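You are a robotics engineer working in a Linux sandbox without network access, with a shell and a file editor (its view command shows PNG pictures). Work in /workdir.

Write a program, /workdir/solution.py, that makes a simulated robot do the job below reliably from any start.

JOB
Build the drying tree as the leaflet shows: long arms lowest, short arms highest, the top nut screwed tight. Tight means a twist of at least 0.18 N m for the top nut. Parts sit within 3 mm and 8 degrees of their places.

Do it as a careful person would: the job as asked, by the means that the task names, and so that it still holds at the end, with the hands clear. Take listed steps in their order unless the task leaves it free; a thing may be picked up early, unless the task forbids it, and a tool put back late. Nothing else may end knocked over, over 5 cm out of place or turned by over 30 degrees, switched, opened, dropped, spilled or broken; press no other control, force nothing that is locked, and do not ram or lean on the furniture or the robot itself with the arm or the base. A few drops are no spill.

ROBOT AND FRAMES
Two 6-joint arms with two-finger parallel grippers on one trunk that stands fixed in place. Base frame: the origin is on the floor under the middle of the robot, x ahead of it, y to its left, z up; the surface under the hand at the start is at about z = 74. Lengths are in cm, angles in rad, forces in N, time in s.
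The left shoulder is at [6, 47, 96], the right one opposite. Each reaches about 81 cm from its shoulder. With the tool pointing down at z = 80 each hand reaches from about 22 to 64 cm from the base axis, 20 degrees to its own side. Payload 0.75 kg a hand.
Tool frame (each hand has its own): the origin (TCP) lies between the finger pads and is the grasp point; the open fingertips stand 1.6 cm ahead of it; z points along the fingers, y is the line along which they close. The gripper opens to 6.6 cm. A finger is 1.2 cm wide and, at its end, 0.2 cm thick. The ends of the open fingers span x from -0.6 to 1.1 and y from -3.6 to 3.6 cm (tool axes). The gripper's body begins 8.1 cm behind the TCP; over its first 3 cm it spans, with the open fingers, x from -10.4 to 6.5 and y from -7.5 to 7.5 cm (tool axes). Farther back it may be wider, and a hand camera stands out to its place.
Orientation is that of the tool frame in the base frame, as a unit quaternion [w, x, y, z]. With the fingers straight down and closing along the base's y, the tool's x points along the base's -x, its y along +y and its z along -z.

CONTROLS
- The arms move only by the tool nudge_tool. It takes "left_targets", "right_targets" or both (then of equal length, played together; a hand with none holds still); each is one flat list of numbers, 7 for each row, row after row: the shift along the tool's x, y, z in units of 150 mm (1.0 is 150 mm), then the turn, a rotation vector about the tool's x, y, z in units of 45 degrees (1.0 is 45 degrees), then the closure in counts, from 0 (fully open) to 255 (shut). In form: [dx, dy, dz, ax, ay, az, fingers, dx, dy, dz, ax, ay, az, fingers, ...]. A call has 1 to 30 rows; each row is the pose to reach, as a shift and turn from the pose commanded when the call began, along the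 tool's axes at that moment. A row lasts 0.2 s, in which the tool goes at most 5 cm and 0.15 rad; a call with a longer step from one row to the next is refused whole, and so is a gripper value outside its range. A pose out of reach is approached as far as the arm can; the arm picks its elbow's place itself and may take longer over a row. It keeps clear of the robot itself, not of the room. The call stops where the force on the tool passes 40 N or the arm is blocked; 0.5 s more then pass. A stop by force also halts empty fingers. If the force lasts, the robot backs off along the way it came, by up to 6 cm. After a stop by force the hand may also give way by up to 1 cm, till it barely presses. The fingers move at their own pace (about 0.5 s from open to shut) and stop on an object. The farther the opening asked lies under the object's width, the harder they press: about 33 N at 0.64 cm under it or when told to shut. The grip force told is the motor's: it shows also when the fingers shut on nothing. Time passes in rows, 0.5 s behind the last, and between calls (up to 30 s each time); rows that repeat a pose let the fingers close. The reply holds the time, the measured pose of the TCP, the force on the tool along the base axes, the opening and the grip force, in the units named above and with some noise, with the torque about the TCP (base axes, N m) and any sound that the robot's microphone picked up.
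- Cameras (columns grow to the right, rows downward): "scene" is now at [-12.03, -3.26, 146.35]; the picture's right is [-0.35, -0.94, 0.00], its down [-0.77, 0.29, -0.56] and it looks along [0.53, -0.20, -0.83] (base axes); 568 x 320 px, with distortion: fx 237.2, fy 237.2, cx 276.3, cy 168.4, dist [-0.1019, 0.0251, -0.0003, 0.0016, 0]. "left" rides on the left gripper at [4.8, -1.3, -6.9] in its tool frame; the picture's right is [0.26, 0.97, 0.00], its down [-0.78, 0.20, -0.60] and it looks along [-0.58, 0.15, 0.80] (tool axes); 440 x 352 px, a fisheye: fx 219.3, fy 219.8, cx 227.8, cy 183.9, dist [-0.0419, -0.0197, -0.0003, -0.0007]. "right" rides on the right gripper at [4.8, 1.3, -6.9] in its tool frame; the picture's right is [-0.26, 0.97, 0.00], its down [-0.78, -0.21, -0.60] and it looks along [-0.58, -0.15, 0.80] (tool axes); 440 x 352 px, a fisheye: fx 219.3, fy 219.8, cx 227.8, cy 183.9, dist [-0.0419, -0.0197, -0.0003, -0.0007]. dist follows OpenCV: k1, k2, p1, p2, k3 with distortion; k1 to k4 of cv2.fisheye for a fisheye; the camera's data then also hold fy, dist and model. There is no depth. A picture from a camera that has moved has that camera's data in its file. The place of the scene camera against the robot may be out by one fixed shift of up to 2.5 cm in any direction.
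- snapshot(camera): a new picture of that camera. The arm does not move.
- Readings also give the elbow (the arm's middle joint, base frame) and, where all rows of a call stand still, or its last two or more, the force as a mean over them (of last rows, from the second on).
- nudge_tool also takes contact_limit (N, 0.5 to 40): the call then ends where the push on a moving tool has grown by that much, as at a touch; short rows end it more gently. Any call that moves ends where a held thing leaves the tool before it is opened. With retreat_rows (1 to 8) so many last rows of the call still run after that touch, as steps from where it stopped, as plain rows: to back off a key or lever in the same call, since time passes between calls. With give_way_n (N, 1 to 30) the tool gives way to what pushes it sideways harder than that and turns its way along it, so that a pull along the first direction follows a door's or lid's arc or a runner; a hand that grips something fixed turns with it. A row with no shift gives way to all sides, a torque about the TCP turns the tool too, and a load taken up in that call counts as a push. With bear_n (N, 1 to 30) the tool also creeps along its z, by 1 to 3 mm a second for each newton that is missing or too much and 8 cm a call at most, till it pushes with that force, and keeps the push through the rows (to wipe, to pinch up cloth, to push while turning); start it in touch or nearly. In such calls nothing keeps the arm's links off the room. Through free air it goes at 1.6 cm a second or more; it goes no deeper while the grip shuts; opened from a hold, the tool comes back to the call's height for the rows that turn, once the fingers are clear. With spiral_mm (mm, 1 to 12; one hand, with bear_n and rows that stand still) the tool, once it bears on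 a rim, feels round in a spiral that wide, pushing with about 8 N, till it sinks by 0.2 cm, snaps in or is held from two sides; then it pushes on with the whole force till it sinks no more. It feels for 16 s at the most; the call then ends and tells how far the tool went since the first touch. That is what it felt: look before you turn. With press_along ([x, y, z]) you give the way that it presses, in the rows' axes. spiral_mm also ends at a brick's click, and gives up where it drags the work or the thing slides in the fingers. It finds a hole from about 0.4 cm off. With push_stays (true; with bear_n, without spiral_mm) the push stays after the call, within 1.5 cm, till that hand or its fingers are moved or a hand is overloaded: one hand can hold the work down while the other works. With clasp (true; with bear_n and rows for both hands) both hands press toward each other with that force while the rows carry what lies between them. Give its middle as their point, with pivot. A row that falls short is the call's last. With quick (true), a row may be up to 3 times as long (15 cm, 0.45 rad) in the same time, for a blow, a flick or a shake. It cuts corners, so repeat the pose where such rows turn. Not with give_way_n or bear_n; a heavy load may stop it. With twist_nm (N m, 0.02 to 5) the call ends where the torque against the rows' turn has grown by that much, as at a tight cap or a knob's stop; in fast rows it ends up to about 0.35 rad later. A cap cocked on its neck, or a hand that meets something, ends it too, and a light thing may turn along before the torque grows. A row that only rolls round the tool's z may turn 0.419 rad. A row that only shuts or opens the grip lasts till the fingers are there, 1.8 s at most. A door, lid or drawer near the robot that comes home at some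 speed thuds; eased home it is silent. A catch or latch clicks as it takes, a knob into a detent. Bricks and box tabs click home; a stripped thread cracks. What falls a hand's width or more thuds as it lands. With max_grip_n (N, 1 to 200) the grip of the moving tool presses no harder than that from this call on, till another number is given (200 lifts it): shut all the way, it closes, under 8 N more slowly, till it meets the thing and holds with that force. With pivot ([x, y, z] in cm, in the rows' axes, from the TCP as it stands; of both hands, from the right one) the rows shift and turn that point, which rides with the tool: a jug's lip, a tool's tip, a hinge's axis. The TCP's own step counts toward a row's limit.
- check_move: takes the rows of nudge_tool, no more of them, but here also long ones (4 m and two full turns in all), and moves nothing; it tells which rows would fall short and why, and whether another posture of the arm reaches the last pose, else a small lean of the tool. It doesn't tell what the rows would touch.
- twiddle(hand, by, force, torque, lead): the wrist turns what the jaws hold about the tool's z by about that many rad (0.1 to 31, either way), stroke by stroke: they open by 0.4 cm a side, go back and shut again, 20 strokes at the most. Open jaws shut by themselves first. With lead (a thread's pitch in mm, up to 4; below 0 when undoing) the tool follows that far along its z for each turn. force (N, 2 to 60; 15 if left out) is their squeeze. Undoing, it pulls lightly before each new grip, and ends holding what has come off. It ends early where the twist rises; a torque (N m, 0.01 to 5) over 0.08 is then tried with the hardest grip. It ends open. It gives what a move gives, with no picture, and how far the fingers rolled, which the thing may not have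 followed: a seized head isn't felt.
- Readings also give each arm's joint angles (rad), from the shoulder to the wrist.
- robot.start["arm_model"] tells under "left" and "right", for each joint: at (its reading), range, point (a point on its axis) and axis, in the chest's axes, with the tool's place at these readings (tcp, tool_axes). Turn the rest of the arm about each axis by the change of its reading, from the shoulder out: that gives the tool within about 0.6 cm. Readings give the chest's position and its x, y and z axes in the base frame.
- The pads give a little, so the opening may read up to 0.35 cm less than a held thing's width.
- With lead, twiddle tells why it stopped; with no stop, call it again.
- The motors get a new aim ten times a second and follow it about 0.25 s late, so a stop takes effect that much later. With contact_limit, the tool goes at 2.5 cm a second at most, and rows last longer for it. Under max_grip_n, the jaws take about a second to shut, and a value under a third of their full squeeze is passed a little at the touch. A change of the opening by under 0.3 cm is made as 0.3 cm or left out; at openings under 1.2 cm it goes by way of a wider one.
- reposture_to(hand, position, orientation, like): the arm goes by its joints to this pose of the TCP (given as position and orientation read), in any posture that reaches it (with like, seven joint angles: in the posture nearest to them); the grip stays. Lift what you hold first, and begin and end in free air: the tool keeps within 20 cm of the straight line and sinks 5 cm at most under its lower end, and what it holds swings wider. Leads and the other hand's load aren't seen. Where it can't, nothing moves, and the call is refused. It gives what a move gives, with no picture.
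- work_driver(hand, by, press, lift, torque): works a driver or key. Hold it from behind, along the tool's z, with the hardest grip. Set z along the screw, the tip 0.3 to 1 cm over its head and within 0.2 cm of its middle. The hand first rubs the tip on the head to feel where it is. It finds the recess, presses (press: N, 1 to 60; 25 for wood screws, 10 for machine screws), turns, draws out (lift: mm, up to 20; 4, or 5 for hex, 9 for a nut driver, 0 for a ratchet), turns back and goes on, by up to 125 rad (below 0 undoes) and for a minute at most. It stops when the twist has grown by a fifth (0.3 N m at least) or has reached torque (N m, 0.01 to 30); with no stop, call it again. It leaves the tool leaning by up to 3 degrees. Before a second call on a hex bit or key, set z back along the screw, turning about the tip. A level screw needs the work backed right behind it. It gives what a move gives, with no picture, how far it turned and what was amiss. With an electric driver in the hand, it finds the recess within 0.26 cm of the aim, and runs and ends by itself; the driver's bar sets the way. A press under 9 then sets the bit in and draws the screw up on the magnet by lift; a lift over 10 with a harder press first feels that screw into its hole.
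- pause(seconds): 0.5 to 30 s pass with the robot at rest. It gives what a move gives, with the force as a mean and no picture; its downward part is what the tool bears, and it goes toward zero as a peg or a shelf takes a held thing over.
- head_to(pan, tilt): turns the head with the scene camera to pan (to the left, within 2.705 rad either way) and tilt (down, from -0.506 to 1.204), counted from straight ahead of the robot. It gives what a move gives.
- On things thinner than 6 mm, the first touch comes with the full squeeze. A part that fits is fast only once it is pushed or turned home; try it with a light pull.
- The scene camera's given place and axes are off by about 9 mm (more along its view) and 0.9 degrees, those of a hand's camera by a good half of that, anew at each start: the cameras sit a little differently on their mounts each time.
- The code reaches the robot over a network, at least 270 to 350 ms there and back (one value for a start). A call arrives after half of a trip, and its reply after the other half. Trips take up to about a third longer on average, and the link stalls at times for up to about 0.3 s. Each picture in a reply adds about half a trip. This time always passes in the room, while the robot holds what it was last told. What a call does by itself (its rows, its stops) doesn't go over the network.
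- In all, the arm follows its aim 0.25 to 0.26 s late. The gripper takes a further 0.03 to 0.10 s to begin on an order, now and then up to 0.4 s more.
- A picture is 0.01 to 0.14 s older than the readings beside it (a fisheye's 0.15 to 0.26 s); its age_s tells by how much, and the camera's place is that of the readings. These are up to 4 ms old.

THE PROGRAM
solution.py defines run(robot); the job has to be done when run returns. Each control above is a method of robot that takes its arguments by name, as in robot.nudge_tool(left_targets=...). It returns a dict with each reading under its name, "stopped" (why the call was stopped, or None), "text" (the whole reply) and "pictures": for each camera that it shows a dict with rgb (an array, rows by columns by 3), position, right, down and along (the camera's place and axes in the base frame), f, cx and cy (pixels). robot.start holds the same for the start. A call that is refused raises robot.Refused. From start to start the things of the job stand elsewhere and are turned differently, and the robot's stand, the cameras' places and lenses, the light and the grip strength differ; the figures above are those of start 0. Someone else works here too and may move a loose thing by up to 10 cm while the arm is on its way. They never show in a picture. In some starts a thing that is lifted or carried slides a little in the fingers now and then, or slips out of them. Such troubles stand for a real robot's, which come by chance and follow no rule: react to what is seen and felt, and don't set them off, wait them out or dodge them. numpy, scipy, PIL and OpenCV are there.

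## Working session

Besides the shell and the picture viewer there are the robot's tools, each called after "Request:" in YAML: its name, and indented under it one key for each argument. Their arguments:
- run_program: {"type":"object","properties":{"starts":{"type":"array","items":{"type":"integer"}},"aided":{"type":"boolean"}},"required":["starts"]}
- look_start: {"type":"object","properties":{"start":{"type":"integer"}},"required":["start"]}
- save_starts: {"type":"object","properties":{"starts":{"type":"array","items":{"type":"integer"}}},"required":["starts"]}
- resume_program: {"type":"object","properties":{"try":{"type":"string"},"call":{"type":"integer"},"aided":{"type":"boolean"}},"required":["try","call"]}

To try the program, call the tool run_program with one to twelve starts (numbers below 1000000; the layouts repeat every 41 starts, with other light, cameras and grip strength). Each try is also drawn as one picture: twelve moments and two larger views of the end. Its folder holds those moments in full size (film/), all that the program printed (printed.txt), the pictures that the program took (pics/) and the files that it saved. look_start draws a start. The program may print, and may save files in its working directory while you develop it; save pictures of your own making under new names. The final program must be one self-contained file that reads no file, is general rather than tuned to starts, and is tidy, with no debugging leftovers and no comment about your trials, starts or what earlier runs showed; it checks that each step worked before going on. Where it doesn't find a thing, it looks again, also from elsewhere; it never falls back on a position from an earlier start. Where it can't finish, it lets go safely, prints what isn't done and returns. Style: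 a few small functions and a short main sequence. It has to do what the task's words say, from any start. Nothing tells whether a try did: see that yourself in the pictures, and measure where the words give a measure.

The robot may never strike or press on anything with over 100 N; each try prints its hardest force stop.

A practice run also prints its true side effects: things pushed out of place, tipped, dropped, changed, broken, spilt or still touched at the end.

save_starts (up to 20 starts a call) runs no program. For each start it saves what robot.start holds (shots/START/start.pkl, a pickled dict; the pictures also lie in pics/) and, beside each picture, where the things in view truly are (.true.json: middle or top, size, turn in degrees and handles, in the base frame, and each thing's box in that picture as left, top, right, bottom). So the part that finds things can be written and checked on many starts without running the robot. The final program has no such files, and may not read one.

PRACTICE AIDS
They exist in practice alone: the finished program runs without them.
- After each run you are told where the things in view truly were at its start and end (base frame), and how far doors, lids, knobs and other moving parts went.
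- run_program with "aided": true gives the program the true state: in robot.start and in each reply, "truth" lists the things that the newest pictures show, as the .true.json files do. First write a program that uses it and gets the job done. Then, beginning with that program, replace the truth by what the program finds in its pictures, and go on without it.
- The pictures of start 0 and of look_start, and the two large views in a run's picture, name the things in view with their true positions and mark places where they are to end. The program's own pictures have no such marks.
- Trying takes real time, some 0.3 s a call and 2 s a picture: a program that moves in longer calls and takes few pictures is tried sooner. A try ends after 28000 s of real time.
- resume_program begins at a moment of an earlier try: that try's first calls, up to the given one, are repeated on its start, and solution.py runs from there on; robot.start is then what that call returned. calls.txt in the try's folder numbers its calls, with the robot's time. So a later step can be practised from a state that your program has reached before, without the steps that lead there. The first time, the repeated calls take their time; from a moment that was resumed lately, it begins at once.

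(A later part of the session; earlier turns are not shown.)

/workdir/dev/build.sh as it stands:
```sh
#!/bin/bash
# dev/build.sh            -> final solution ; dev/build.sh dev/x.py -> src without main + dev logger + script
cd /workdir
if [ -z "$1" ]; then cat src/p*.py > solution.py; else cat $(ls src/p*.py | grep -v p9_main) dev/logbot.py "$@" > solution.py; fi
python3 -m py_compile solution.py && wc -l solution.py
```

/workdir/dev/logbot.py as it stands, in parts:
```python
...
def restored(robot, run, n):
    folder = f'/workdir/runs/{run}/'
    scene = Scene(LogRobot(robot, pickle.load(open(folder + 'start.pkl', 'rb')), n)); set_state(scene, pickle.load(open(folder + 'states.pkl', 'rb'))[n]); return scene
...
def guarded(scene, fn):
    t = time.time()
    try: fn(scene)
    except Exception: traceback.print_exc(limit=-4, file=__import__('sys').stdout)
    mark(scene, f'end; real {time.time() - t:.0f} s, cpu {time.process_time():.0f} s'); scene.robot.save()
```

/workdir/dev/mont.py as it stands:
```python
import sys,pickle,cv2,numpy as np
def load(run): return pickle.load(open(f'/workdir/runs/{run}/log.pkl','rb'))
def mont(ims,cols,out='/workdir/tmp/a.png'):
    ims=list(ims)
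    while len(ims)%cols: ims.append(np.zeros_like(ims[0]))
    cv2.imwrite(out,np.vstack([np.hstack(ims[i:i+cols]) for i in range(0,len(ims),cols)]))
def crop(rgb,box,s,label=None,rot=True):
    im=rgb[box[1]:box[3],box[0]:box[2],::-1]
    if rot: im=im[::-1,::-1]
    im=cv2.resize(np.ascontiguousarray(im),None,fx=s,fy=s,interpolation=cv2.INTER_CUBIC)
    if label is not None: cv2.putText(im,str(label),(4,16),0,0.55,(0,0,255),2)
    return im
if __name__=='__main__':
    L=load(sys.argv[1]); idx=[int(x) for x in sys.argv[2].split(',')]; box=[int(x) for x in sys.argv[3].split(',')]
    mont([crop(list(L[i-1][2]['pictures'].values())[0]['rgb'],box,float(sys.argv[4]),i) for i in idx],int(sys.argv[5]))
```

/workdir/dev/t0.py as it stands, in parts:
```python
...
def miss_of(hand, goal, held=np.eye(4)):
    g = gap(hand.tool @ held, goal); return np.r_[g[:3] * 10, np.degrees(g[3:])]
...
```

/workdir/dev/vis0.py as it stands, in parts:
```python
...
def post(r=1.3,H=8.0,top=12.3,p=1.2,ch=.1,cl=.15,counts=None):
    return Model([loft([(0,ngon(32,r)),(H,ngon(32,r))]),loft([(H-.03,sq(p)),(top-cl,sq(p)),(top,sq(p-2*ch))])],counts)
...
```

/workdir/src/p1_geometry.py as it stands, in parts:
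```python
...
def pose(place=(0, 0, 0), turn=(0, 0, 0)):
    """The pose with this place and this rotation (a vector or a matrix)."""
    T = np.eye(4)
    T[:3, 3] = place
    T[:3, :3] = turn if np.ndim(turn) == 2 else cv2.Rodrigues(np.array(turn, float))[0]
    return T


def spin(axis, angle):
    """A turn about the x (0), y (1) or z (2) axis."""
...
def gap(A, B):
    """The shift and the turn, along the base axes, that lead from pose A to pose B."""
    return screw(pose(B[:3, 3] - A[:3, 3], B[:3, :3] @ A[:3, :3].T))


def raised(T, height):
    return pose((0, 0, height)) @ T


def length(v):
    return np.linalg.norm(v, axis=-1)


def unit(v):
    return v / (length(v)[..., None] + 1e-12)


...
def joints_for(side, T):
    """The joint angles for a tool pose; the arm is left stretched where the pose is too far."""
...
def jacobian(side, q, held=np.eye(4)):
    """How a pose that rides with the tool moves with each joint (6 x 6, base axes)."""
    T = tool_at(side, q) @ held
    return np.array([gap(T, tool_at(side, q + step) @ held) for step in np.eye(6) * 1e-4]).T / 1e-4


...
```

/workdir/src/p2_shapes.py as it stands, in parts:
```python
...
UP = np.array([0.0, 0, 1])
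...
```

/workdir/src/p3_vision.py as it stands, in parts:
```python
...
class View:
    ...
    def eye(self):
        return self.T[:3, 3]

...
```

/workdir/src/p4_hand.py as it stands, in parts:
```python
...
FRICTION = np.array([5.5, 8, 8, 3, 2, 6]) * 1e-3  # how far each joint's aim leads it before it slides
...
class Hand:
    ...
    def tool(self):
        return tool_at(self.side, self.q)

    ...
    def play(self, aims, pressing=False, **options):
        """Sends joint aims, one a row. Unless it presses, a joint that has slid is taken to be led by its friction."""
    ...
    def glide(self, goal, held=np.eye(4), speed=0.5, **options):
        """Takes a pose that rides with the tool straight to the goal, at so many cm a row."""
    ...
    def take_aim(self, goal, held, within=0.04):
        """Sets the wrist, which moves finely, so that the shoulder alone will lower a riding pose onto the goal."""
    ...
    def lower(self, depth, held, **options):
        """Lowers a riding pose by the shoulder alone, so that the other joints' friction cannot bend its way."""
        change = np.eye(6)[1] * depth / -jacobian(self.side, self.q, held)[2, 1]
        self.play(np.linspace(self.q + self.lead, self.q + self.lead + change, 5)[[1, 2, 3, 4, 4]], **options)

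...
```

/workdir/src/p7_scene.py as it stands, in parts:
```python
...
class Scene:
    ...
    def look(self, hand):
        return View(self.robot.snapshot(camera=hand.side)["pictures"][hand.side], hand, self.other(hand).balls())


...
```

```bash
cd /workdir && grep -n "" runs/022_start40/solution.py | tail -22 | cut -c1-260; cut -c1-230 runs/022_start40/printed.txt | head -70
```

```text
1087:    T = scene.robot.log[-1][2].get('truth', []); c = scene.parts[0].T[:2, 3]
1088:    print(label, [(t['name'], t['centre'], t['yaw'], t['tilt'], t['foot_top_z']) for t in T if t['centre'][2] > 80 and length(np.array(t['centre'][:2]) - c) < near])
1089:def test(scene):
1090:    L, R = scene.hands; post = scene.tree[2]; top = scene.parts[8]; hub = scene.parts[3]; nut = scene.parts[5]
1091:    _, hold, goal, _ = options(scene, R, top, [seat(0, 0, 8.8, k * np.pi / 2) for k in range(4)], 1.2, [post.T @ pose((0, 0, 9.5)) @ spin(2, np.pi / 4 + k * np.pi / 2) for k in range(4)], lift=6)[0]
1092:    place = inverse(post.T) @ goal
1093:    pick(scene, R, top, hold, 1.2); R.glide(raised(R.tool, 5), speed=1)
1094:    views = line_up(scene, R, post, place, 2.8); show(scene, views, [post, top], 'top')
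1095:    goal = post.T @ place; assert -.3 < feel_in(scene, R, goal, 2.8) < 2.3; let_go(scene, R, 1.2, 6); top.T = goal; scene.tree.append(top); truth(scene, 'top', R); park(scene, L); mark(scene, 'top placed')
1096:    _, hold, goal, _ = options(scene, R, hub, [seat(0, 0, 1.15, k * np.pi / 4) for k in range(8)], 5.9, [top.T @ pose((0, 0, 7.5)) @ spin(2, k * np.pi / 2) for k in range(4)], lift=7)[0]
1097:    place = inverse(top.T) @ goal
1098:    pick(scene, R, hub, hold, 5.9); R.glide(raised(R.tool, 5), speed=1)
1099:    views = line_up(scene, R, top, place, 3.4, radius=2.5); show(scene, views, [top, hub], 'hub', half=90, s=2)
1100:    goal = top.T @ place; feel_in(scene, R, goal, 3.4, quiet=True); let_go(scene, R, 5.9, 5); hub.T = goal; scene.tree.append(hub); truth(scene, 'hub', R); park(scene, L); mark(scene, 'hub placed')
1101:    _, hold, goal, _ = options(scene, R, nut, [seat(0, 0, 0, k * np.pi / 3) @ pose((-.4, 0, 1.6)) for k in range(6)], 3.4, [top.T @ pose((0, 0, 9.5)) @ spin(2, k * np.pi / 3) for k in range(6)], tilts=[0], lift=4)[0]
1102:    place = inverse(top.T) @ goal; print(hold)
1103:    pick(scene, R, nut, hold, 3.3); R.glide(raised(R.tool, 5), speed=1)
1104:    travel(scene, R, joints_for('right', raised(goal, 8) @ inverse(R.hold)))
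1105:    views = [scene.look(R)] + watch(scene, R, nut.T[None, :3, 3], [], 2, (9, 12), (-1.0, -.3)); 
1106:    locate(scene, [nut], views, [leeway(.2, .05)]); show(scene, views, [nut], 'under', half=60, s=3); park(scene, L)
1107:    views = line_up(scene, R, top, place, 1.4, radius=1); show(scene, views, [top, nut], 'nut', half=70, s=3)
1108:def run(robot): guarded(restored(robot, '018_start40', 268), test)
70 options; best (0, 0, np.float64(3.66), np.float64(4.19), np.float64(0.49))
refit [-0.15  0.   -0.16  0.    0.01 -0.  ] support [137. 182.]
  glide miss [ 1.09  0.11  0.8  -0.07 -0.13  0.09]
  miss [-0.66 -0.04  1.03  0.05 -0.05 -0.05]
[278] shut: tcp [ 51.34 -27.35  83.49] F [-4.81 -1.68  1.34] M [0.03, 0.08, -0.03] w 1.09 gf 32.9 lead [ -1.43   5.2    6.91   0.37 -11.25  -5.53]  []
[278] picked
base moved [-0.05 -0.06 -0.01 -0.   -0.   -0.01] part moved [-0.03 -0.2   0.07 -0.    0.   -0.  ] [array([1., 4.]), array([ 85., 105.]), array([ 93., 107.]), array([ 70., 123.]), array([73., 81.]), array([73., 79.])]
[289] lined up
[295]   landed [-1.96 -2.97 -2.54 -0.59  0.11  0.2 ]: tcp [30.56 -5.65 99.08] F [3.1 6.1 0.5] M [-0.04, 0.09, -0.06] w 1.09 gf 33.2 lead [ 0.4   7.47 -0.48 -1.75  7.06 -6.54]  []
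[296]   h 2.98 miss [ -4.28  -4.02 -29.84  -0.38   0.54   0.21]: tcp [30.72 -5.51 99.02] F [-2.7 -5.1 -1.1] M [0.02, 0.06, -0.04] w 1.09 gf 32.7 lead [ 3.6  13.04 -0.31  2.17 -0.28 -5.89]  []
[297]   h 2.83 miss [ -5.04  -5.39 -28.34  -0.32   0.29  -0.01]: tcp [30.84 -5.36 98.86] F [-3.  -3.9  0.3] M [0.1, 0.05, -0.03] w 1.09 gf 32.8 lead [-5.05 16.6   3.22  2.84 -1.17 -6.76]  []
[298]   h 2.82 miss [ -4.94  -5.19 -28.24  -0.32   0.29  -0.01]: tcp [30.83 -5.38 98.85] F [-4.3  -6.29 -0.11] M [0.1, 0.06, -0.02] w 1.09 gf 33.2 lead [-2.4  18.44  2.37  2.78 -4.26 -2.24]  []
[299]   h 2.82 miss [ -5.8   -6.62 -28.24  -0.52   0.45  -0.01]: tcp [30.89 -5.27 98.85] F [-2.7 -2.   4.2] M [-0.08, -0.03, -0.02] w 1.09 gf 33.6 lead [-2.81 21.64 10.35  1.78 -1.49 -2.61]  []
[300]   h 2.81 miss [ -5.65  -6.53 -28.14  -0.34   0.18   0.22]: tcp [30.92 -5.25 98.84] F [-4.6 -6.   4.4] M [0.0, -0.02, -0.04] w 1.09 gf 32.7 lead [-2.08 28.58  0.9  -1.77 -1.6  -5.8 ]  []
heights [2.98 2.83 2.82 2.82 2.81]
Traceback (most recent call last):
  File "solution.py", line 985, in guarded
    try: fn(scene)
         ~~^^^^^^^
  File "solution.py", line 1095, in test
    goal = post.T @ place; assert -.3 < feel_in(scene, R, goal, 2.8) < 2.3; let_go(scene, R, 1.2, 6); top.T = goal; scene.tree.append(top); truth(scene, 'top', R); park(scene, L); mark(scene, 'top placed')
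                                  ^^^^^^^^^^^^^^^^^^^^^^^^^^^^^^^^^^^^^^^^
AssertionError
[301] end; real 63 s, cpu 3 s
```

```bash
cd /workdir && cat > dev/t1.py <<'EOF'
def spiral(scene, hand, goal, depth, off=(0, 0, 0), yaw=0, mm=5, force=8):
    goal0 = goal; goal = pose(off) @ goal @ spin(2, yaw); G = raised(goal, depth)
    hand.glide(raised(G, .45), hand.hold, speed=.3); hand.take_aim(G, hand.hold, .08)
    hand.lower(gap(G, hand.tool @ hand.hold)[2], hand.hold, pressing=True)
    print('landed', miss_of(hand, raised(goal0, depth), hand.hold))
    t = hand.reply['clock']
    down = hand.tool[:3, :3].T @ -UP
    hand.play([hand.q + hand.lead] * 3, pressing=True, bear_n=force, spiral_mm=mm, press_along=down.tolist())
    print('  ', hand.reply['text'].split('\n')[0][:300], [l for l in hand.reply['text'].split('\n') if not l.startswith(('left', 'right', 'chest', 'head'))])
    print('   t', round(hand.reply['clock'] - t, 1), 'miss', miss_of(hand, goal0, hand.hold), hand.force)
def test(scene):
    L, R = scene.hands; post = scene.tree[2]; top = scene.parts[8]
    goal = min([post.T @ pose((0, 0, 9.5)) @ spin(2, np.pi / 4 + k * np.pi / 2) for k in range(4)], key=lambda g: length(gap(g, top.T)[3:]))
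    for off, yaw in (((0, 0, 0), 0), ((.25, 0, 0), 0), ((0, .3, 0), 0), ((-.25, -.2, 0), 0), ((0, 0, 0), .05), ((.1, -.3, 0), -.04)):
        print('--- off', off, yaw)
        spiral(scene, R, goal, 2.8, off, yaw)
        R.lead = R.lead * 0
        here = R.tool @ R.hold
        R.glide(pose((0, 0, goal[2, 3] + 3.6 - here[2, 3])) @ here, R.hold, speed=.4); print('  out', miss_of(R, goal, R.hold), R.width)
def run(robot): guarded(restored(robot, '022_start40', 289), test)
EOF
dev/build.sh dev/t0.py dev/t1.py
```

```text
1108 solution.py
```

Request:
resume_program:
  try: "022_start40"
  call: 289
  aided: true

```text
start 40: the program ran to its end; ended at 749 s after 48 calls; force stops 0; side effects: tree post2 is still touched; picture: runs/024_start40/film.png
truly, at the start (base frame, cm): drying tree foot middle [42.0, -8.5, 76.9], turned 88.0 degrees; drip dish middle [59.8, 20.3, 74.8], turned 175.0 degrees; post middle [60.9, -14.1, 80.1], turned -124.0 degrees; hub middle [63.0, -4.2, 75.0], turned 110.0 degrees; long arm middle [31.4, 12.3, 75.1], turned -101.0 degrees; long arm middle [37.6, -26.1, 76.5], turned -8.0 degrees; long arm middle [43.8, 17.8, 74.6], turned -92.0 degrees; long arm middle [37.1, -29.7, 76.5], turned -8.0 degrees; post middle [53.0, -31.1, 80.1], turned -89.0 degrees; hub middle [58.5, -39.1, 75.0], turned -13.0 degrees; medium arm middle [57.3, 38.7, 74.6], turned -157.0 degrees; medium arm middle [35.1, -33.0, 76.5], turned -8.0 degrees; medium arm middle [35.0, 27.8, 76.5], turned 0.0 degrees; medium arm middle [34.6, -36.6, 76.5], turned -8.0 degrees; threaded top post middle [50.9, -26.6, 79.5], turned -67.0 degrees; hub middle [48.0, -41.1, 75.0], turned -174.0 degrees
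truly, at the end (base frame, cm): drying tree foot middle [29.8, -5.5, 76.9], turned 156.0 degrees; drip dish middle [29.8, -5.4, 76.0], turned 83.0 degrees; post middle [60.9, -14.1, 80.1], turned -124.0 degrees; hub middle [63.0, -4.2, 75.0], turned 110.0 degrees; long arm middle [31.4, 12.3, 75.1], turned -101.0 degrees; long arm middle [37.6, -26.1, 76.5], turned -8.0 degrees; long arm middle [43.8, 17.8, 74.6], turned -92.0 degrees; long arm middle [37.1, -29.7, 76.5], turned -8.0 degrees; post middle [29.8, -5.5, 83.1], turned 66.0 degrees; hub middle [58.5, -39.1, 75.0], turned -13.0 degrees; medium arm middle [57.3, 38.7, 74.6], turned -157.0 degrees; medium arm middle [35.1, -33.0, 76.5], turned -8.0 degrees; medium arm middle [35.0, 27.8, 76.5], turned 0.0 degrees; medium arm middle [34.6, -36.6, 76.5], turned -8.0 degrees; threaded top post middle [29.9, -4.9, 95.5], turned -71.0 degrees; hub middle [29.8, -5.5, 85.5], turned 20.0 degrees
--- off (0, 0, 0) 0
landed [ 0.47 -1.94 -3.84 -0.53 -0.14 -0.13]
   clock: 613.8 ['clock: 613.8', 'the right tool went since the first touch: [-0.42, 0.11, -0.14]', 'stops so far: 1, the hardest at 46 N']
   t 17.9 miss [  0.77  -8.45 -26.97  -1.97   1.35  -0.89] [ 0.03 -0.23  9.55]
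  out [  8.32  -8.23 -27.04  -1.21   0.6   -1.7 ] 1.09
--- off (0.25, 0, 0) 0
landed [-3.77  2.09 -0.31  0.99  0.35 -0.11]
   clock: 643.6 ['clock: 643.6', 'the right tool went since the first touch: [0.11, 0.58, -0.04]', 'stops so far: 1, the hardest at 46 N']
   t 17.8 miss [ -8.38  -9.48 -26.45  -0.48   1.15  -0.26] [ 0.04 -1.05  9.68]
  out [-12.66  -4.02 -26.56   0.08   1.02   0.47] 1.09
--- off (0, 0.3, 0) 0
landed [-0.12 -2.56  1.5   0.97 -0.22  0.  ]
   clock: 668.9 ['clock: 668.9', 'the right tool went since the first touch: [0.1, 0.54, -0.01]', 'stops so far: 1, the hardest at 46 N']
   t 17.6 miss [ -2.48 -11.38 -26.43  -0.37   0.07  -0.37] [-0.29 -1.21  9.8 ]
  out [ -6.12  -7.78 -28.14  -0.05  -0.13  -0.35] 1.09
--- off (-0.25, -0.2, 0) 0
landed [ 1.99  0.47  1.34  0.16 -0.17 -0.04]
   clock: 689.7 ['clock: 689.7', 'the right tool went since the first touch: [0.12, 0.48, -2.78]', 'stops so far: 1, the hardest at 46 N', 'stopped in row 3 (right hand): it sank and bears again, or is held from two sides; the commanded pose is now the measured one']
   t 8.8 miss [ 0.67 -3.7   1.32  1.05 -0.37  0.09] [ 0.26 -0.81  7.68]
  out [  1.12  -2.61 -29.83   1.36  -0.54   0.39] 1.09
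--- off (0, 0, 0) 0.05
landed [-0.62  0.8  -3.76  0.04  0.19 -3.05]
   clock: 722.1 ['clock: 722.1', 'the right tool went since the first touch: [0.08, 0.54, -0.01]', 'stops so far: 1, the hardest at 46 N']
   t 18.0 miss [ -3.59  -8.68 -26.43  -1.26   0.7   -3.66] [-0.06 -0.9   9.49]
  out [ -9.94  -2.57 -28.13  -0.93   0.5   -3.07] 1.09
--- off (0.1, -0.3, 0) -0.04
landed [ 0.66  3.81  1.11  0.76 -0.64  2.34]
   clock: 746.8 ['clock: 746.8', 'the right tool went since the first touch: [0.02, 0.88, -1.04]', 'stops so far: 1, the hardest at 46 N', 'stopped in row 3 (right hand): it sank and bears again, or is held from two sides; the commanded pose is now the measured one']
   t 17.2 miss [ -0.18  -4.17 -16.02   1.49  -0.44   1.61] [ 0.18 -1.67  9.32]
  out [ -0.43  -4.36 -34.13   1.49  -0.44   1.59] 1.09
[337] end; real 231 s, cpu 1 s
```

```bash
cd /workdir && cut -c1-200 runs/023_start40/printed.txt | head -50; python3 - <<'EOF'
import pickle
L=pickle.load(open('runs/024_start40/log.pkl','rb'))
print(L[5][2]['text'])
EOF
```

```text
joint 1 wiggle 0.03
[[  5.0  10.0  15.0  20.0  25.0  30.0  35.0  40.0  35.0  30.0  25.0  20.0  15.0  10.0   5.0  -0.0  -5.0]
 [ -0.7   0.6  -0.5   1.4   0.9   0.2   8.5  14.6  15.0  15.7  13.2  13.4  12.8   3.0   3.3  -4.0 -10.3]
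 [  1.1  -0.1   1.7  -1.5   1.9   5.8   6.5   7.2   6.2   5.2   8.5   6.4   6.7   7.2   6.3   4.7   5.2]
 [  0.1   1.9   1.6  -2.2   3.9   1.7   3.0   3.3   3.3   5.4   5.1   3.0   3.1   2.3   0.4   3.7   3.7]
 [ -0.3  -6.4 -11.1  -3.6  -8.8 -15.8  -4.9  -7.7  -7.1  -6.8 -11.7  -9.8  -7.5 -10.1  -7.4  -8.8  -2.9]
 [ -7.3 -12.6 -10.9  -6.4  -8.6 -11.4 -11.8 -11.7 -11.8 -13.1 -12.7  -8.6  -7.2 -11.1 -11.2  -5.3  -9.1]]
joint 4 wiggle 0.03
[[  3.0   6.0   9.0  12.0  15.0  18.0  21.0  24.0  21.0  18.0  15.0  12.0   9.0   6.0   3.0   0.0  -3.0]
 [ -3.3  -2.8  -2.5  -3.1  -3.7  -4.2  -3.5  -3.7  -2.8  -3.2  -3.6  -4.9  -3.3  -3.6  -4.1  -3.0  -4.0]
 [  2.3   1.5   0.5   1.6   1.3   2.6   1.2   1.4  -0.3  -0.3  -0.0   1.9  -0.2  -0.3   0.6  -2.7  -0.5]
 [ -2.4  -0.2   0.1  -0.1   0.6  -3.3  -1.1  -1.0  -1.1  -3.3  -1.4  -1.9  -0.0  -0.4  -0.3  -0.2  -0.6]
 [ -4.9  -0.7   4.0  -0.4  14.3  15.8  18.4  20.3  19.3  17.7  13.7   7.1   3.6  -2.1  -2.4   1.8  -5.4]
 [ -1.1   2.4  -2.4  -3.3   4.2   1.8  -1.3   0.9  -4.1   3.0  -3.2   3.3  -2.2   0.0  -3.0  -6.7  -2.7]]
joint 3 wiggle 0.03
[[  3.0   6.0   9.0  12.0  15.0  18.0  21.0  24.0  21.0  18.0  15.0  12.0   9.0   6.0   3.0   0.0  -3.0]
 [ -0.8  -1.0  -0.3  -1.3   0.4  -0.3   1.0   0.0   0.9  -0.1  -0.5   0.6   0.5  -0.9   0.6  -0.6   0.3]
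 [  1.4   1.8   0.3   2.0  -0.7   0.3  -2.0  -0.2  -1.7  -0.5   0.4  -1.5  -1.4   1.5  -2.7  -1.6  -2.3]
 [  2.0   3.9   4.0   6.0  14.5  16.5  18.4  22.6  22.7  16.4  13.9   9.9  10.0   5.8   2.2  -0.4  -2.5]
 [ -0.7  -3.1  -0.3  -3.2  -0.5  -1.0  -2.2  -1.3  -0.5  -0.5  -8.9  -3.9  -3.8  -7.0   5.8  -3.8  -7.8]
 [  2.2   5.6   2.6   4.0  -2.4  -1.6   0.3   2.6  -3.0   4.5  -0.1   5.9   0.4   3.8   5.5  -0.2  -4.3]]
joint 2 wiggle 0.03
[[  5.0  10.0  15.0  20.0  25.0  30.0  35.0  40.0  35.0  30.0  25.0  20.0  15.0  10.0   5.0  -0.0  -5.0]
 [  0.6  -0.6  -1.1   0.2  -1.0   0.5  -0.5  -0.6  -1.2   0.2  -0.3  -0.2  -0.9   0.1  -0.3  -0.2  -1.1]
 [ -1.6   1.4  10.3  13.7  26.9  26.1  29.5  32.9  33.9  31.8  31.1  22.1  17.1   9.5   6.8   2.6   0.9]
 [ -1.9  -1.8  -1.4  -3.0  -2.6  -4.3  -2.1  -1.6  -1.8   0.2  -1.8  -0.0  -2.7  -0.7  -1.0  -1.4   0.3]
 [  8.9   5.3   2.8   6.1  -1.8   3.6   3.1   5.8   3.4   2.1   5.3  10.1   7.8  12.4  11.5  11.5   8.1]
 [ 10.8   4.9   7.2   8.1   7.0   9.7   7.7   4.5   4.5   0.5   6.9   4.1   9.0   3.3   3.2   8.1   7.0]]
joint 4 wiggle 0.012
[[  3.0   6.0   9.0  12.0  15.0  18.0  21.0  24.0  21.0  18.0  15.0  12.0   9.0   6.0   3.0   0.0  -3.0]
 [  0.8   0.7  -0.1   0.0   0.1   0.3   1.0   0.4  -0.6  -0.6  -0.0   0.2  -0.2  -0.5   0.3   0.8   1.0]
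 [ -5.8  -5.6  -3.6  -4.9  -5.1  -4.9  -6.1  -5.6  -4.8  -4.7  -5.7  -5.2  -4.5  -4.4  -5.6  -6.4  -7.5]
 [ -0.2   2.1  -0.2   0.1   0.4   0.6   0.9  -0.9  -1.6  -1.7  -1.6  -0.0  -0.0   1.7  -0.2  -4.4  -2.9]
 [  4.8   8.6   3.6   8.8  12.9  16.4  20.9  25.1  15.4  13.4  15.8   6.9   6.6   0.8   5.2   3.8  -3.5]
 [  4.0   6.5   7.0   3.3   3.5   3.6   3.6   4.5   3.5   3.9   5.4   4.7   4.7   3.5   5.3   4.2   5.3]]
[272] end; real 111 s, cpu 1 s
clock: 595.9
left_position: [23.72, -2.94, 91.34]
left_orientation: [0.479, 0.038, 0.854, -0.201]
left_force: [-0.5, 0.9, 0.4]
left_torque: [0.07, -0.03, 0.11]
left_grip_width: 6.55
left_grip_force: 0.0
left_joint angles: [1.531, 0.487, 0.0, 1.778, -1.459, 0.911, 2.459]
left_elbow: [6.78, 27.7, 119.7]
right_position: [29.96, -5.43, 99.05]
right_orientation: [-0.019, 0.216, 0.976, 0.011]
right_force: [-2.7, -4.0, -2.7]
right_torque: [0.06, -0.07, -0.06]
right_grip_width: 1.09
right_grip_force: 33.0
right_joint angles: [1.03, 0.428, 0.0, 1.206, 0.044, 1.501, 1.463]
right_elbow: [15.21, -31.71, 120.8]
right joints allow a turn about the tool's z of: [1.571, -4.363]
chest position: [0.01, 0.0, 95.98]
chest axes: [[1.0, 0.0, 0.0], [0.0, 1.0, 0.0], [0.0, 0.0, 1.0]]
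head pan, tilt: [-0.286, 0.955]
stops so far: 1, the hardest at 46 N
```

```bash
cd /workdir && python3 - <<'EOF'
import sys; sys.path.insert(0,'dev')
from lib import *
L=load('023_start40')
np.set_printoptions(precision=1)
q0=None
for n,k,r in L[19:36]:
    j=np.array(r['right_joint angles'])[[0,1,3,4,5,6]]
    w,*v=unit(np.array(r['right_orientation'])); q=joints_for('right',pose(r['right_position'],unit(np.array(v))*2*np.arctan2(length(v),w)))
    if q0 is None: q0,j0=q,j
    print((j-j0)*1e3,(q-q0)*1e3,np.array(r['right_position']).round(2).tolist(),r['right_orientation'], r['right_force'])
EOF
```

```text
[0. 0. 0. 0. 0. 0.] [0. 0. 0. 0. 0. 0.] [29.87, -5.98, 94.45] [-0.022, 0.575, 0.817, 0.018] [1.1, 1.2, -1.6]
[0. 0. 0. 1. 2. 1.] [-0.5  0.5 -0.9  2.2  4.2  3.5] [29.82, -6.02, 94.45] [-0.023, 0.577, 0.816, 0.016] [1.6, 2.8, -2.4]
[ 0.  0.  0.  3.  7. -4.] [ 0.2  0.8 -1.8  2.5  8.9 -1.3] [29.75, -6.06, 94.46] [-0.023, 0.575, 0.818, 0.014] [0.0, 1.3, -2.5]
[ 0.  0.  0.  1.  4. -4.] [-0.6  0.2 -0.8  2.3  4.5 -2.2] [29.82, -6.03, 94.46] [-0.023, 0.575, 0.818, 0.016] [3.8, 6.9, -1.0]
[ 0. -2.  0.  1. 18.  3.] [-0.4 -0.4 -1.1  3.  19.2  5.4] [29.65, -6.26, 94.49] [-0.023, 0.578, 0.816, 0.009] [-1.7, -1.9, -2.6]
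[ 0. -2.  0.  0. 19.  1.] [ 0.6 -0.8  0.2 -0.9 20.6  2.9] [29.64, -6.33, 94.47] [-0.021, 0.576, 0.817, 0.008] [1.2, 1.7, -1.8]
[ 0. -2.  0.  1. 21. -4.] [ 0.7 -0.2 -1.1  1.3 23.3 -0.2] [29.59, -6.32, 94.48] [-0.022, 0.575, 0.818, 0.007] [0.0, 0.9, -1.9]
[ 0. -2.  0.  1. 23.  0.] [ 0.1 -0.3 -0.9  1.4 25.2  2. ] [29.59, -6.37, 94.48] [-0.022, 0.576, 0.817, 0.006] [1.2, 0.9, -2.5]
[ 0. -2.  0.  3. 21. -5.] [ 0.7  0.5 -2.6  1.3 24.1 -2.9] [29.6, -6.3, 94.49] [-0.022, 0.574, 0.819, 0.007] [0.0, 0.5, -2.3]
[ 0. -2.  0.  0. 19.  3.] [ 0.1  0.1 -2.7 -1.  22.6  4.1] [29.68, -6.31, 94.51] [-0.021, 0.577, 0.817, 0.008] [0.0, 0.3, -3.2]
[ 0. -2.  0.  1. 16. -5.] [ 0.5 -0.2 -2.3  0.9 18.6 -2. ] [29.67, -6.22, 94.52] [-0.022, 0.574, 0.818, 0.01] [1.5, 2.9, -1.2]
[ 0. -2.  0.  0. 12.  1.] [-0.2 -1.6 -0.4  0.5 11.9  4.4] [29.75, -6.17, 94.53] [-0.022, 0.577, 0.816, 0.013] [0.2, 0.7, -2.9]
[ 0. -2.  0.  3.  5. -4.] [ 0.4  0.1 -2.6  2.4  8.4 -1.1] [29.76, -6.03, 94.52] [-0.023, 0.575, 0.818, 0.015] [2.8, 3.4, -2.4]
[ 0. -2.  0.  1.  0. -2.] [-0.1 -0.3 -2.6  2.   2.7  1.1] [29.85, -5.95, 94.54] [-0.023, 0.576, 0.817, 0.018] [2.8, 5.1, -1.0]
[ 0. -2.  0.  1.  0. -2.] [-0.4 -0.8 -1.7  2.   2.5 -1.9] [29.85, -5.97, 94.54] [-0.023, 0.575, 0.818, 0.018] [0.0, 0.6, -2.4]
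[ 0. -2. -2.  3.  2. -7.] [ 0.3  0.4 -5.   2.2  6.6 -5.6] [29.82, -5.95, 94.58] [-0.023, 0.573, 0.819, 0.017] [-1.9, -2.2, -3.1]
[ 0. -2. -2.  1. -3. -4.] [-0.1 -0.7 -2.8  1.8 -0.5 -1.6] [29.89, -5.89, 94.57] [-0.023, 0.575, 0.818, 0.02] [1.3, -0.3, -1.5]
```

```bash
cd /workdir && cat > dev/t1.py <<'EOF'
def height(hand, G): return gap(G, hand.tool @ hand.hold)[2]
def dq1(hand, depth): return np.eye(6)[1] * depth / -jacobian(hand.side, hand.q, hand.hold)[2, 1]
def peck(scene, hand, G, off, yaw, wig):
    A = pose(off) @ G @ spin(2, yaw); n = hand.robot.n
    for _ in range(8):
        h = height(hand, G)
        if h > .3: break
        hand.lead = hand.lead.clip(-FRICTION, FRICTION) if False else hand.lead
        want = hand.lead.clip(-FRICTION, FRICTION); want[1] = min(hand.lead[1], -FRICTION[1])
        hand.play([hand.q + want + dq1(hand, max(h - .45, -.6)) * s for s in (.5, 1, 1)], pressing=True)
    up = height(hand, G)
    hand.take_aim(A, hand.hold, .06); aimed = miss_of(hand, G, hand.hold)
    want = hand.lead.copy(); want[1] = FRICTION[1]
    hand.play([hand.q + want + dq1(hand, height(hand, G) + .15) * s for s in (0, .3, .6, 1, 1)], pressing=True)
    m1 = miss_of(hand, G, hand.hold); hs = []
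    for k in range(2):
        e = np.eye(6)[5] * wig; base = hand.q + hand.lead
        hand.play([base + dq1(hand, .3) * s + e * a for s, a in ((.3, 1), (.6, -1), (1, 1), (1, -1), (1, .5), (1, 0))], pressing=True); hs.append(height(hand, G))
        if hs[-1] < -.4: break
    m2 = miss_of(hand, G, hand.hold)
    print(f'wig {wig} up {up:.2f} want', np.array(off[:2]) * 10, 'land', -m1[[0, 1, 2, 5]], 'end', -m2[[0, 1, 2, 5]], 'calls', hand.robot.n - n, 'lead1', round(hand.lead[1] * 1e3), 'IN' if hs[-1] < -.4 else '')
def test(scene):
    L, R = scene.hands; post = scene.tree[2]; top = scene.parts[8]; rng = np.random.default_rng(1); np.set_printoptions(formatter={'float': lambda x: f'{x:5.1f}'})
    goal = min([post.T @ pose((0, 0, 9.5)) @ spin(2, np.pi / 4 + k * np.pi / 2) for k in range(4)], key=lambda g: length(gap(g, top.T)[3:]))
    G = raised(goal, 2.8 - .13)
    R.glide(raised(G, .45), R.hold, speed=.3)
    for i in range(45):
        peck(scene, R, G, (*rng.uniform(-.2, .2, 2), 0), 0, (0, .05, .12)[i % 3])
        if i % 15 == 14:
            views = [scene.look(R), scene.look(L)]; print('true', [(t['name'], t['centre'], t['yaw'], t['tilt']) for t in scene.robot.log[-1][2]['truth'] if t['centre'][2] > 82], 'believed', top.middle)
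def run(robot): guarded(restored(robot, '022_start40', 289), test)
EOF
dev/build.sh dev/t0.py dev/t1.py
```

```text
1119 solution.py
```

Request:
resume_program:
  try: "022_start40"
  call: 289
  aided: true

```text
start 40: the program ran to its end; ended at 1272 s after 445 calls; force stops 0; side effects: tree post2 is still touched; picture: runs/025_start40/film.png
truly, at the start (base frame, cm): drying tree foot middle [42.0, -8.5, 76.9], turned 88.0 degrees; drip dish middle [59.8, 20.3, 74.8], turned 175.0 degrees; post middle [60.9, -14.1, 80.1], turned -124.0 degrees; hub middle [63.0, -4.2, 75.0], turned 110.0 degrees; long arm middle [31.4, 12.3, 75.1], turned -101.0 degrees; long arm middle [37.6, -26.1, 76.5], turned -8.0 degrees; long arm middle [43.8, 17.8, 74.6], turned -92.0 degrees; long arm middle [37.1, -29.7, 76.5], turned -8.0 degrees; post middle [53.0, -31.1, 80.1], turned -89.0 degrees; hub middle [58.5, -39.1, 75.0], turned -13.0 degrees; medium arm middle [57.3, 38.7, 74.6], turned -157.0 degrees; medium arm middle [35.1, -33.0, 76.5], turned -8.0 degrees; medium arm middle [35.0, 27.8, 76.5], turned 0.0 degrees; medium arm middle [34.6, -36.6, 76.5], turned -8.0 degrees; threaded top post middle [50.9, -26.6, 79.5], turned -67.0 degrees; hub middle [48.0, -41.1, 75.0], turned -174.0 degrees
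truly, at the end (base frame, cm): drying tree foot middle [29.8, -5.5, 76.9], turned 156.0 degrees; drip dish middle [29.8, -5.4, 76.0], turned 83.0 degrees; hub middle [63.0, -4.2, 75.0], turned 110.0 degrees; long arm middle [31.4, 12.3, 75.1], turned -101.0 degrees; long arm middle [37.6, -26.1, 76.5], turned -8.0 degrees; long arm middle [43.8, 17.8, 74.6], turned -92.0 degrees; long arm middle [37.1, -29.7, 76.5], turned -8.0 degrees; post middle [29.9, -5.4, 83.2], turned 66.0 degrees; hub middle [58.5, -39.1, 75.0], turned -13.0 degrees; medium arm middle [57.3, 38.7, 74.6], turned -157.0 degrees; medium arm middle [35.1, -33.0, 76.5], turned -8.0 degrees; medium arm middle [35.0, 27.8, 76.5], turned 0.0 degrees; medium arm middle [34.6, -36.6, 76.5], turned -8.0 degrees; threaded top post middle [29.6, -4.7, 94.8], turned -70.0 degrees; hub middle [29.9, -5.4, 85.5], turned 19.0 degrees; short arm middle [40.1, 41.4, 74.6], turned -179.0 degrees
 [ -1.1   3.2   1.1   0.1] end [ -0.6   4.7   0.9  -0.1] calls 12 lead1 21 
wig 0 up 0.55 want [ -1.2  -1.7] land [  0.1   0.5   0.2   0.0] end [ -0.1   0.0  -4.3   0.1] calls 9 lead1 9 IN
wig 0.05 up 0.56 want [  1.4   1.4] land [  2.1   3.4   1.4   0.3] end [  2.4   4.4   1.4   0.3] calls 11 lead1 23 
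wig 0.12 up 0.45 want [  1.5  -0.1] land [  1.8  -0.9   1.7  -0.2] end [  2.1  -0.4   1.3  -0.6] calls 9 lead1 25 
true [('post', [29.8, -5.5, 83.2], 66.0, 0), ('threaded top post', [29.7, -5.4, 94.8], -71.0, 3), ('hub', [29.8, -5.4, 85.5], 19.0, 0)] believed [ 29.9  -5.7  94.7]
wig 0 up 0.37 want [ -0.9  -2.0] land [ -3.4  -4.3   1.5  -0.3] end [ -2.3  -2.1   1.6  -0.3] calls 6 lead1 23 
wig 0.05 up 0.59 want [  0.6   0.9] land [  1.8   3.3   1.3   0.3] end [  2.6   6.4   1.4  -0.3] calls 7 lead1 19 
wig 0.12 up 0.40 want [  1.3  -0.9] land [  2.2   0.8   1.5  -0.0] end [  2.7   3.1   1.3  -0.5] calls 11 lead1 18 
wig 0 up 0.52 want [ -1.1   0.6] land [ -0.5   2.1   1.2  -0.0] end [ -0.7   2.4   1.2   0.1] calls 7 lead1 18 
wig 0.05 up 0.42 want [  1.2   1.9] land [  2.0   1.7   1.3  -0.1] end [  1.7   3.4   1.4   0.4] calls 12 lead1 18 
wig 0.12 up 0.37 want [ -1.4  -0.1] land [ -1.8  -0.4  -1.3  -0.3] end [ -0.6  -0.7  -4.0  -0.9] calls 7 lead1 6 IN
wig 0 up 0.44 want [  1.6  -0.3] land [  3.3  -0.1   1.5  -0.1] end [  3.6   1.2   1.5   0.1] calls 6 lead1 19 
wig 0.05 up 0.41 want [  0.4  -1.9] land [ -0.2  -3.0   1.7  -0.2] end [  0.8  -1.1   1.5  -0.8] calls 11 lead1 17 
wig 0.12 up 0.65 want [  0.7   1.7] land [  1.8   3.7   1.1  -0.1] end [  2.6   5.5   0.8  -0.6] calls 13 lead1 18 
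wig 0 up 0.56 want [  1.3   1.5] land [  1.6   1.2   1.1   0.1] end [  1.8   2.0   0.8   0.1] calls 12 lead1 24 
wig 0.05 up 0.36 want [  0.6  -1.0] land [  1.8  -1.7   1.7  -0.3] end [  3.0  -0.1   1.4  -0.2] calls 9 lead1 19 
wig 0.12 up 0.60 want [  1.1  -1.2] land [  2.9  -1.7   1.7   0.1] end [  2.9   0.3   1.0  -0.3] calls 10 lead1 21 
wig 0 up 0.42 want [  1.3  -1.7] land [  2.5  -2.7   1.8   0.2] end [  2.5  -1.9   1.6   0.2] calls 8 lead1 15 
wig 0.05 up 0.55 want [  1.3  -1.3] land [  0.1  -2.5  -2.7   0.3] end [ -0.1  -1.5  -4.3   0.2] calls 9 lead1 6 IN
wig 0.12 up 0.48 want [ -0.5  -0.7] land [ -1.6  -0.9   1.6   0.3] end [ -0.4   0.9   1.3   0.0] calls 10 lead1 16 
true [('post', [29.9, -5.4, 83.2], 66.0, 1), ('threaded top post', [29.6, -4.7, 94.8], -70.0, 7), ('hub', [29.9, -5.4, 85.5], 19.0, 1)] believed [ 29.8  -5.0  94.7]
[734] end; real 684 s, cpu 3 s
```

```bash
cd /workdir && cut -c1-170 runs/025_start40/printed.txt | head -28
```

```text
wig 0 up 0.34 want [  0.0   1.8] land [  1.4   0.6   1.4   0.0] end [  0.3   0.1  -5.4   0.3] calls 9 lead1 9 IN
wig 0.05 up 0.62 want [ -1.4   1.8] land [ -0.7   3.1   1.5   0.1] end [ -0.2   4.0   1.5  -0.3] calls 11 lead1 24 
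wig 0.12 up 0.72 want [ -0.8  -0.3] land [ -1.8  -1.3   1.8  -0.6] end [ -0.7   0.9   1.5  -1.2] calls 13 lead1 20 
wig 0 up 0.49 want [  1.3  -0.4] land [  2.6   0.0   1.8   0.1] end [  3.5   2.2   1.6   0.3] calls 12 lead1 24 
wig 0.05 up 0.50 want [  0.2  -1.9] land [ -2.5  -2.1   1.6   0.1] end [ -1.3  -0.6   1.6  -0.3] calls 12 lead1 24 
wig 0.12 up 0.41 want [  1.0   0.2] land [  1.1  -0.1   1.7  -0.5] end [  1.5  -0.1   1.7  -0.7] calls 12 lead1 23 
wig 0 up 0.40 want [ -0.7   1.2] land [ -0.5   3.4   1.3   0.0] end [ -0.3   3.6   1.4   0.0] calls 8 lead1 25 
wig 0.05 up 0.55 want [ -0.8  -0.2] land [ -1.3  -1.9   1.0   0.3] end [ -1.6  -2.2  -4.0   0.5] calls 11 lead1 8 IN
wig 0.12 up 0.41 want [ -1.5  -0.4] land [ -0.1   0.1   0.2  -0.3] end [ -0.6  -0.2  -4.3  -0.6] calls 7 lead1 5 IN
wig 0 up 0.44 want [ -1.2  -1.0] land [ -1.5  -1.0   1.4  -0.2] end [ -1.2  -0.5   1.4  -0.1] calls 8 lead1 26 
wig 0.05 up 0.44 want [  1.0  -0.9] land [  0.1  -3.0   1.3   0.0] end [  0.3  -2.1  -5.3   0.1] calls 11 lead1 9 IN
wig 0.12 up 0.47 want [ -0.1   1.9] land [  1.1   4.9   1.8   0.2] end [  1.9   6.2   1.5  -0.7] calls 11 lead1 20 
wig 0 up 0.32 want [  1.8   0.9] land [  2.9   0.2   1.6   0.3] end [  3.3   1.0   1.6   0.3] calls 7 lead1 24 
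wig 0.05 up 0.47 want [  0.2  -0.9] land [  1.5   1.6   1.7   0.3] end [  1.6   2.5   1.4   0.3] calls 7 lead1 20 
wig 0.12 up 0.58 want [ -1.4   1.9] land [  0.9   3.1   1.5   0.1] end [  0.8   4.1   1.4  -0.2] calls 8 lead1 15 
true [('post', [29.8, -5.4, 83.2], 66.0, 0), ('threaded top post', [29.8, -5.0, 94.8], -70.0, 1), ('hub', [29.8, -5.4, 85.5], 21.0, 0)] believed [ 30.0  -5.2  94.7]
wig 0 up 0.51 want [  0.1  -1.5] land [  0.7   0.4   0.6  -0.1] end [  0.6  -0.9  -5.9  -0.0] calls 8 lead1 12 IN
wig 0.05 up 0.50 want [  0.5   1.1] land [  0.1  -0.5  -1.9  -0.4] end [  0.6   0.5  -6.7  -1.0] calls 12 lead1 7 IN
wig 0.12 up 0.44 want [  0.5   1.7] land [  0.7   5.4   1.2   0.1] end [  0.5   6.0   1.2  -0.1] calls 12 lead1 22 
wig 0 up 0.36 want [ -1.8   0.1] land [ -1.7  -0.0   1.6   0.2] end [ -1.2   0.6   1.7   0.2] calls 6 lead1 26 
wig 0.05 up 0.36 want [ -0.2  -1.8] land [ -1.3  -0.5  -0.4   0.3] end [ -1.3  -0.8  -4.2   0.3] calls 11 lead1 10 IN
wig 0.12 up 0.77 want [  0.6   1.4] land [ -1.6  -0.5   1.5   0.1] end [ -1.0   0.6   1.4  -0.6] calls 12 lead1 24 
wig 0 up 0.71 want [  0.4  -1.0] land [  0.6   0.2   0.1  -0.0] end [ -0.4  -1.6  -5.2  -0.0] calls 12 lead1 6 IN
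wig 0.05 up 0.47 want [  1.4   0.0] land [  3.0  -0.1   1.7  -0.0] end [  3.6   1.2   1.3  -0.6] calls 8 lead1 20 
wig 0.12 up 0.56 want [  0.0   1.0] land [ -1.5  -0.7  -1.4  -0.0] end [ -1.4  -0.4  -5.7  -0.4] calls 8 lead1 7 IN
wig 0 up 0.58 want [ -1.4   1.3] land [  1.0   0.4   1.3  -0.2] end [  1.6   1.1   1.4  -0.2] calls 12 lead1 28 
wig 0.05 up 0.53 want [  0.7   1.1] land [  1.2  -0.1   0.2  -0.2] end [  0.2  -0.5  -7.5  -0.7] calls 11 lead1 9 IN
wig 0.12 up 0.62 want [ -1.2   1.2] land [ -1.1   3.2   1.1   0.1] end [ -0.6   4.7   0.9  -0.1] calls 12 lead1 21 
```

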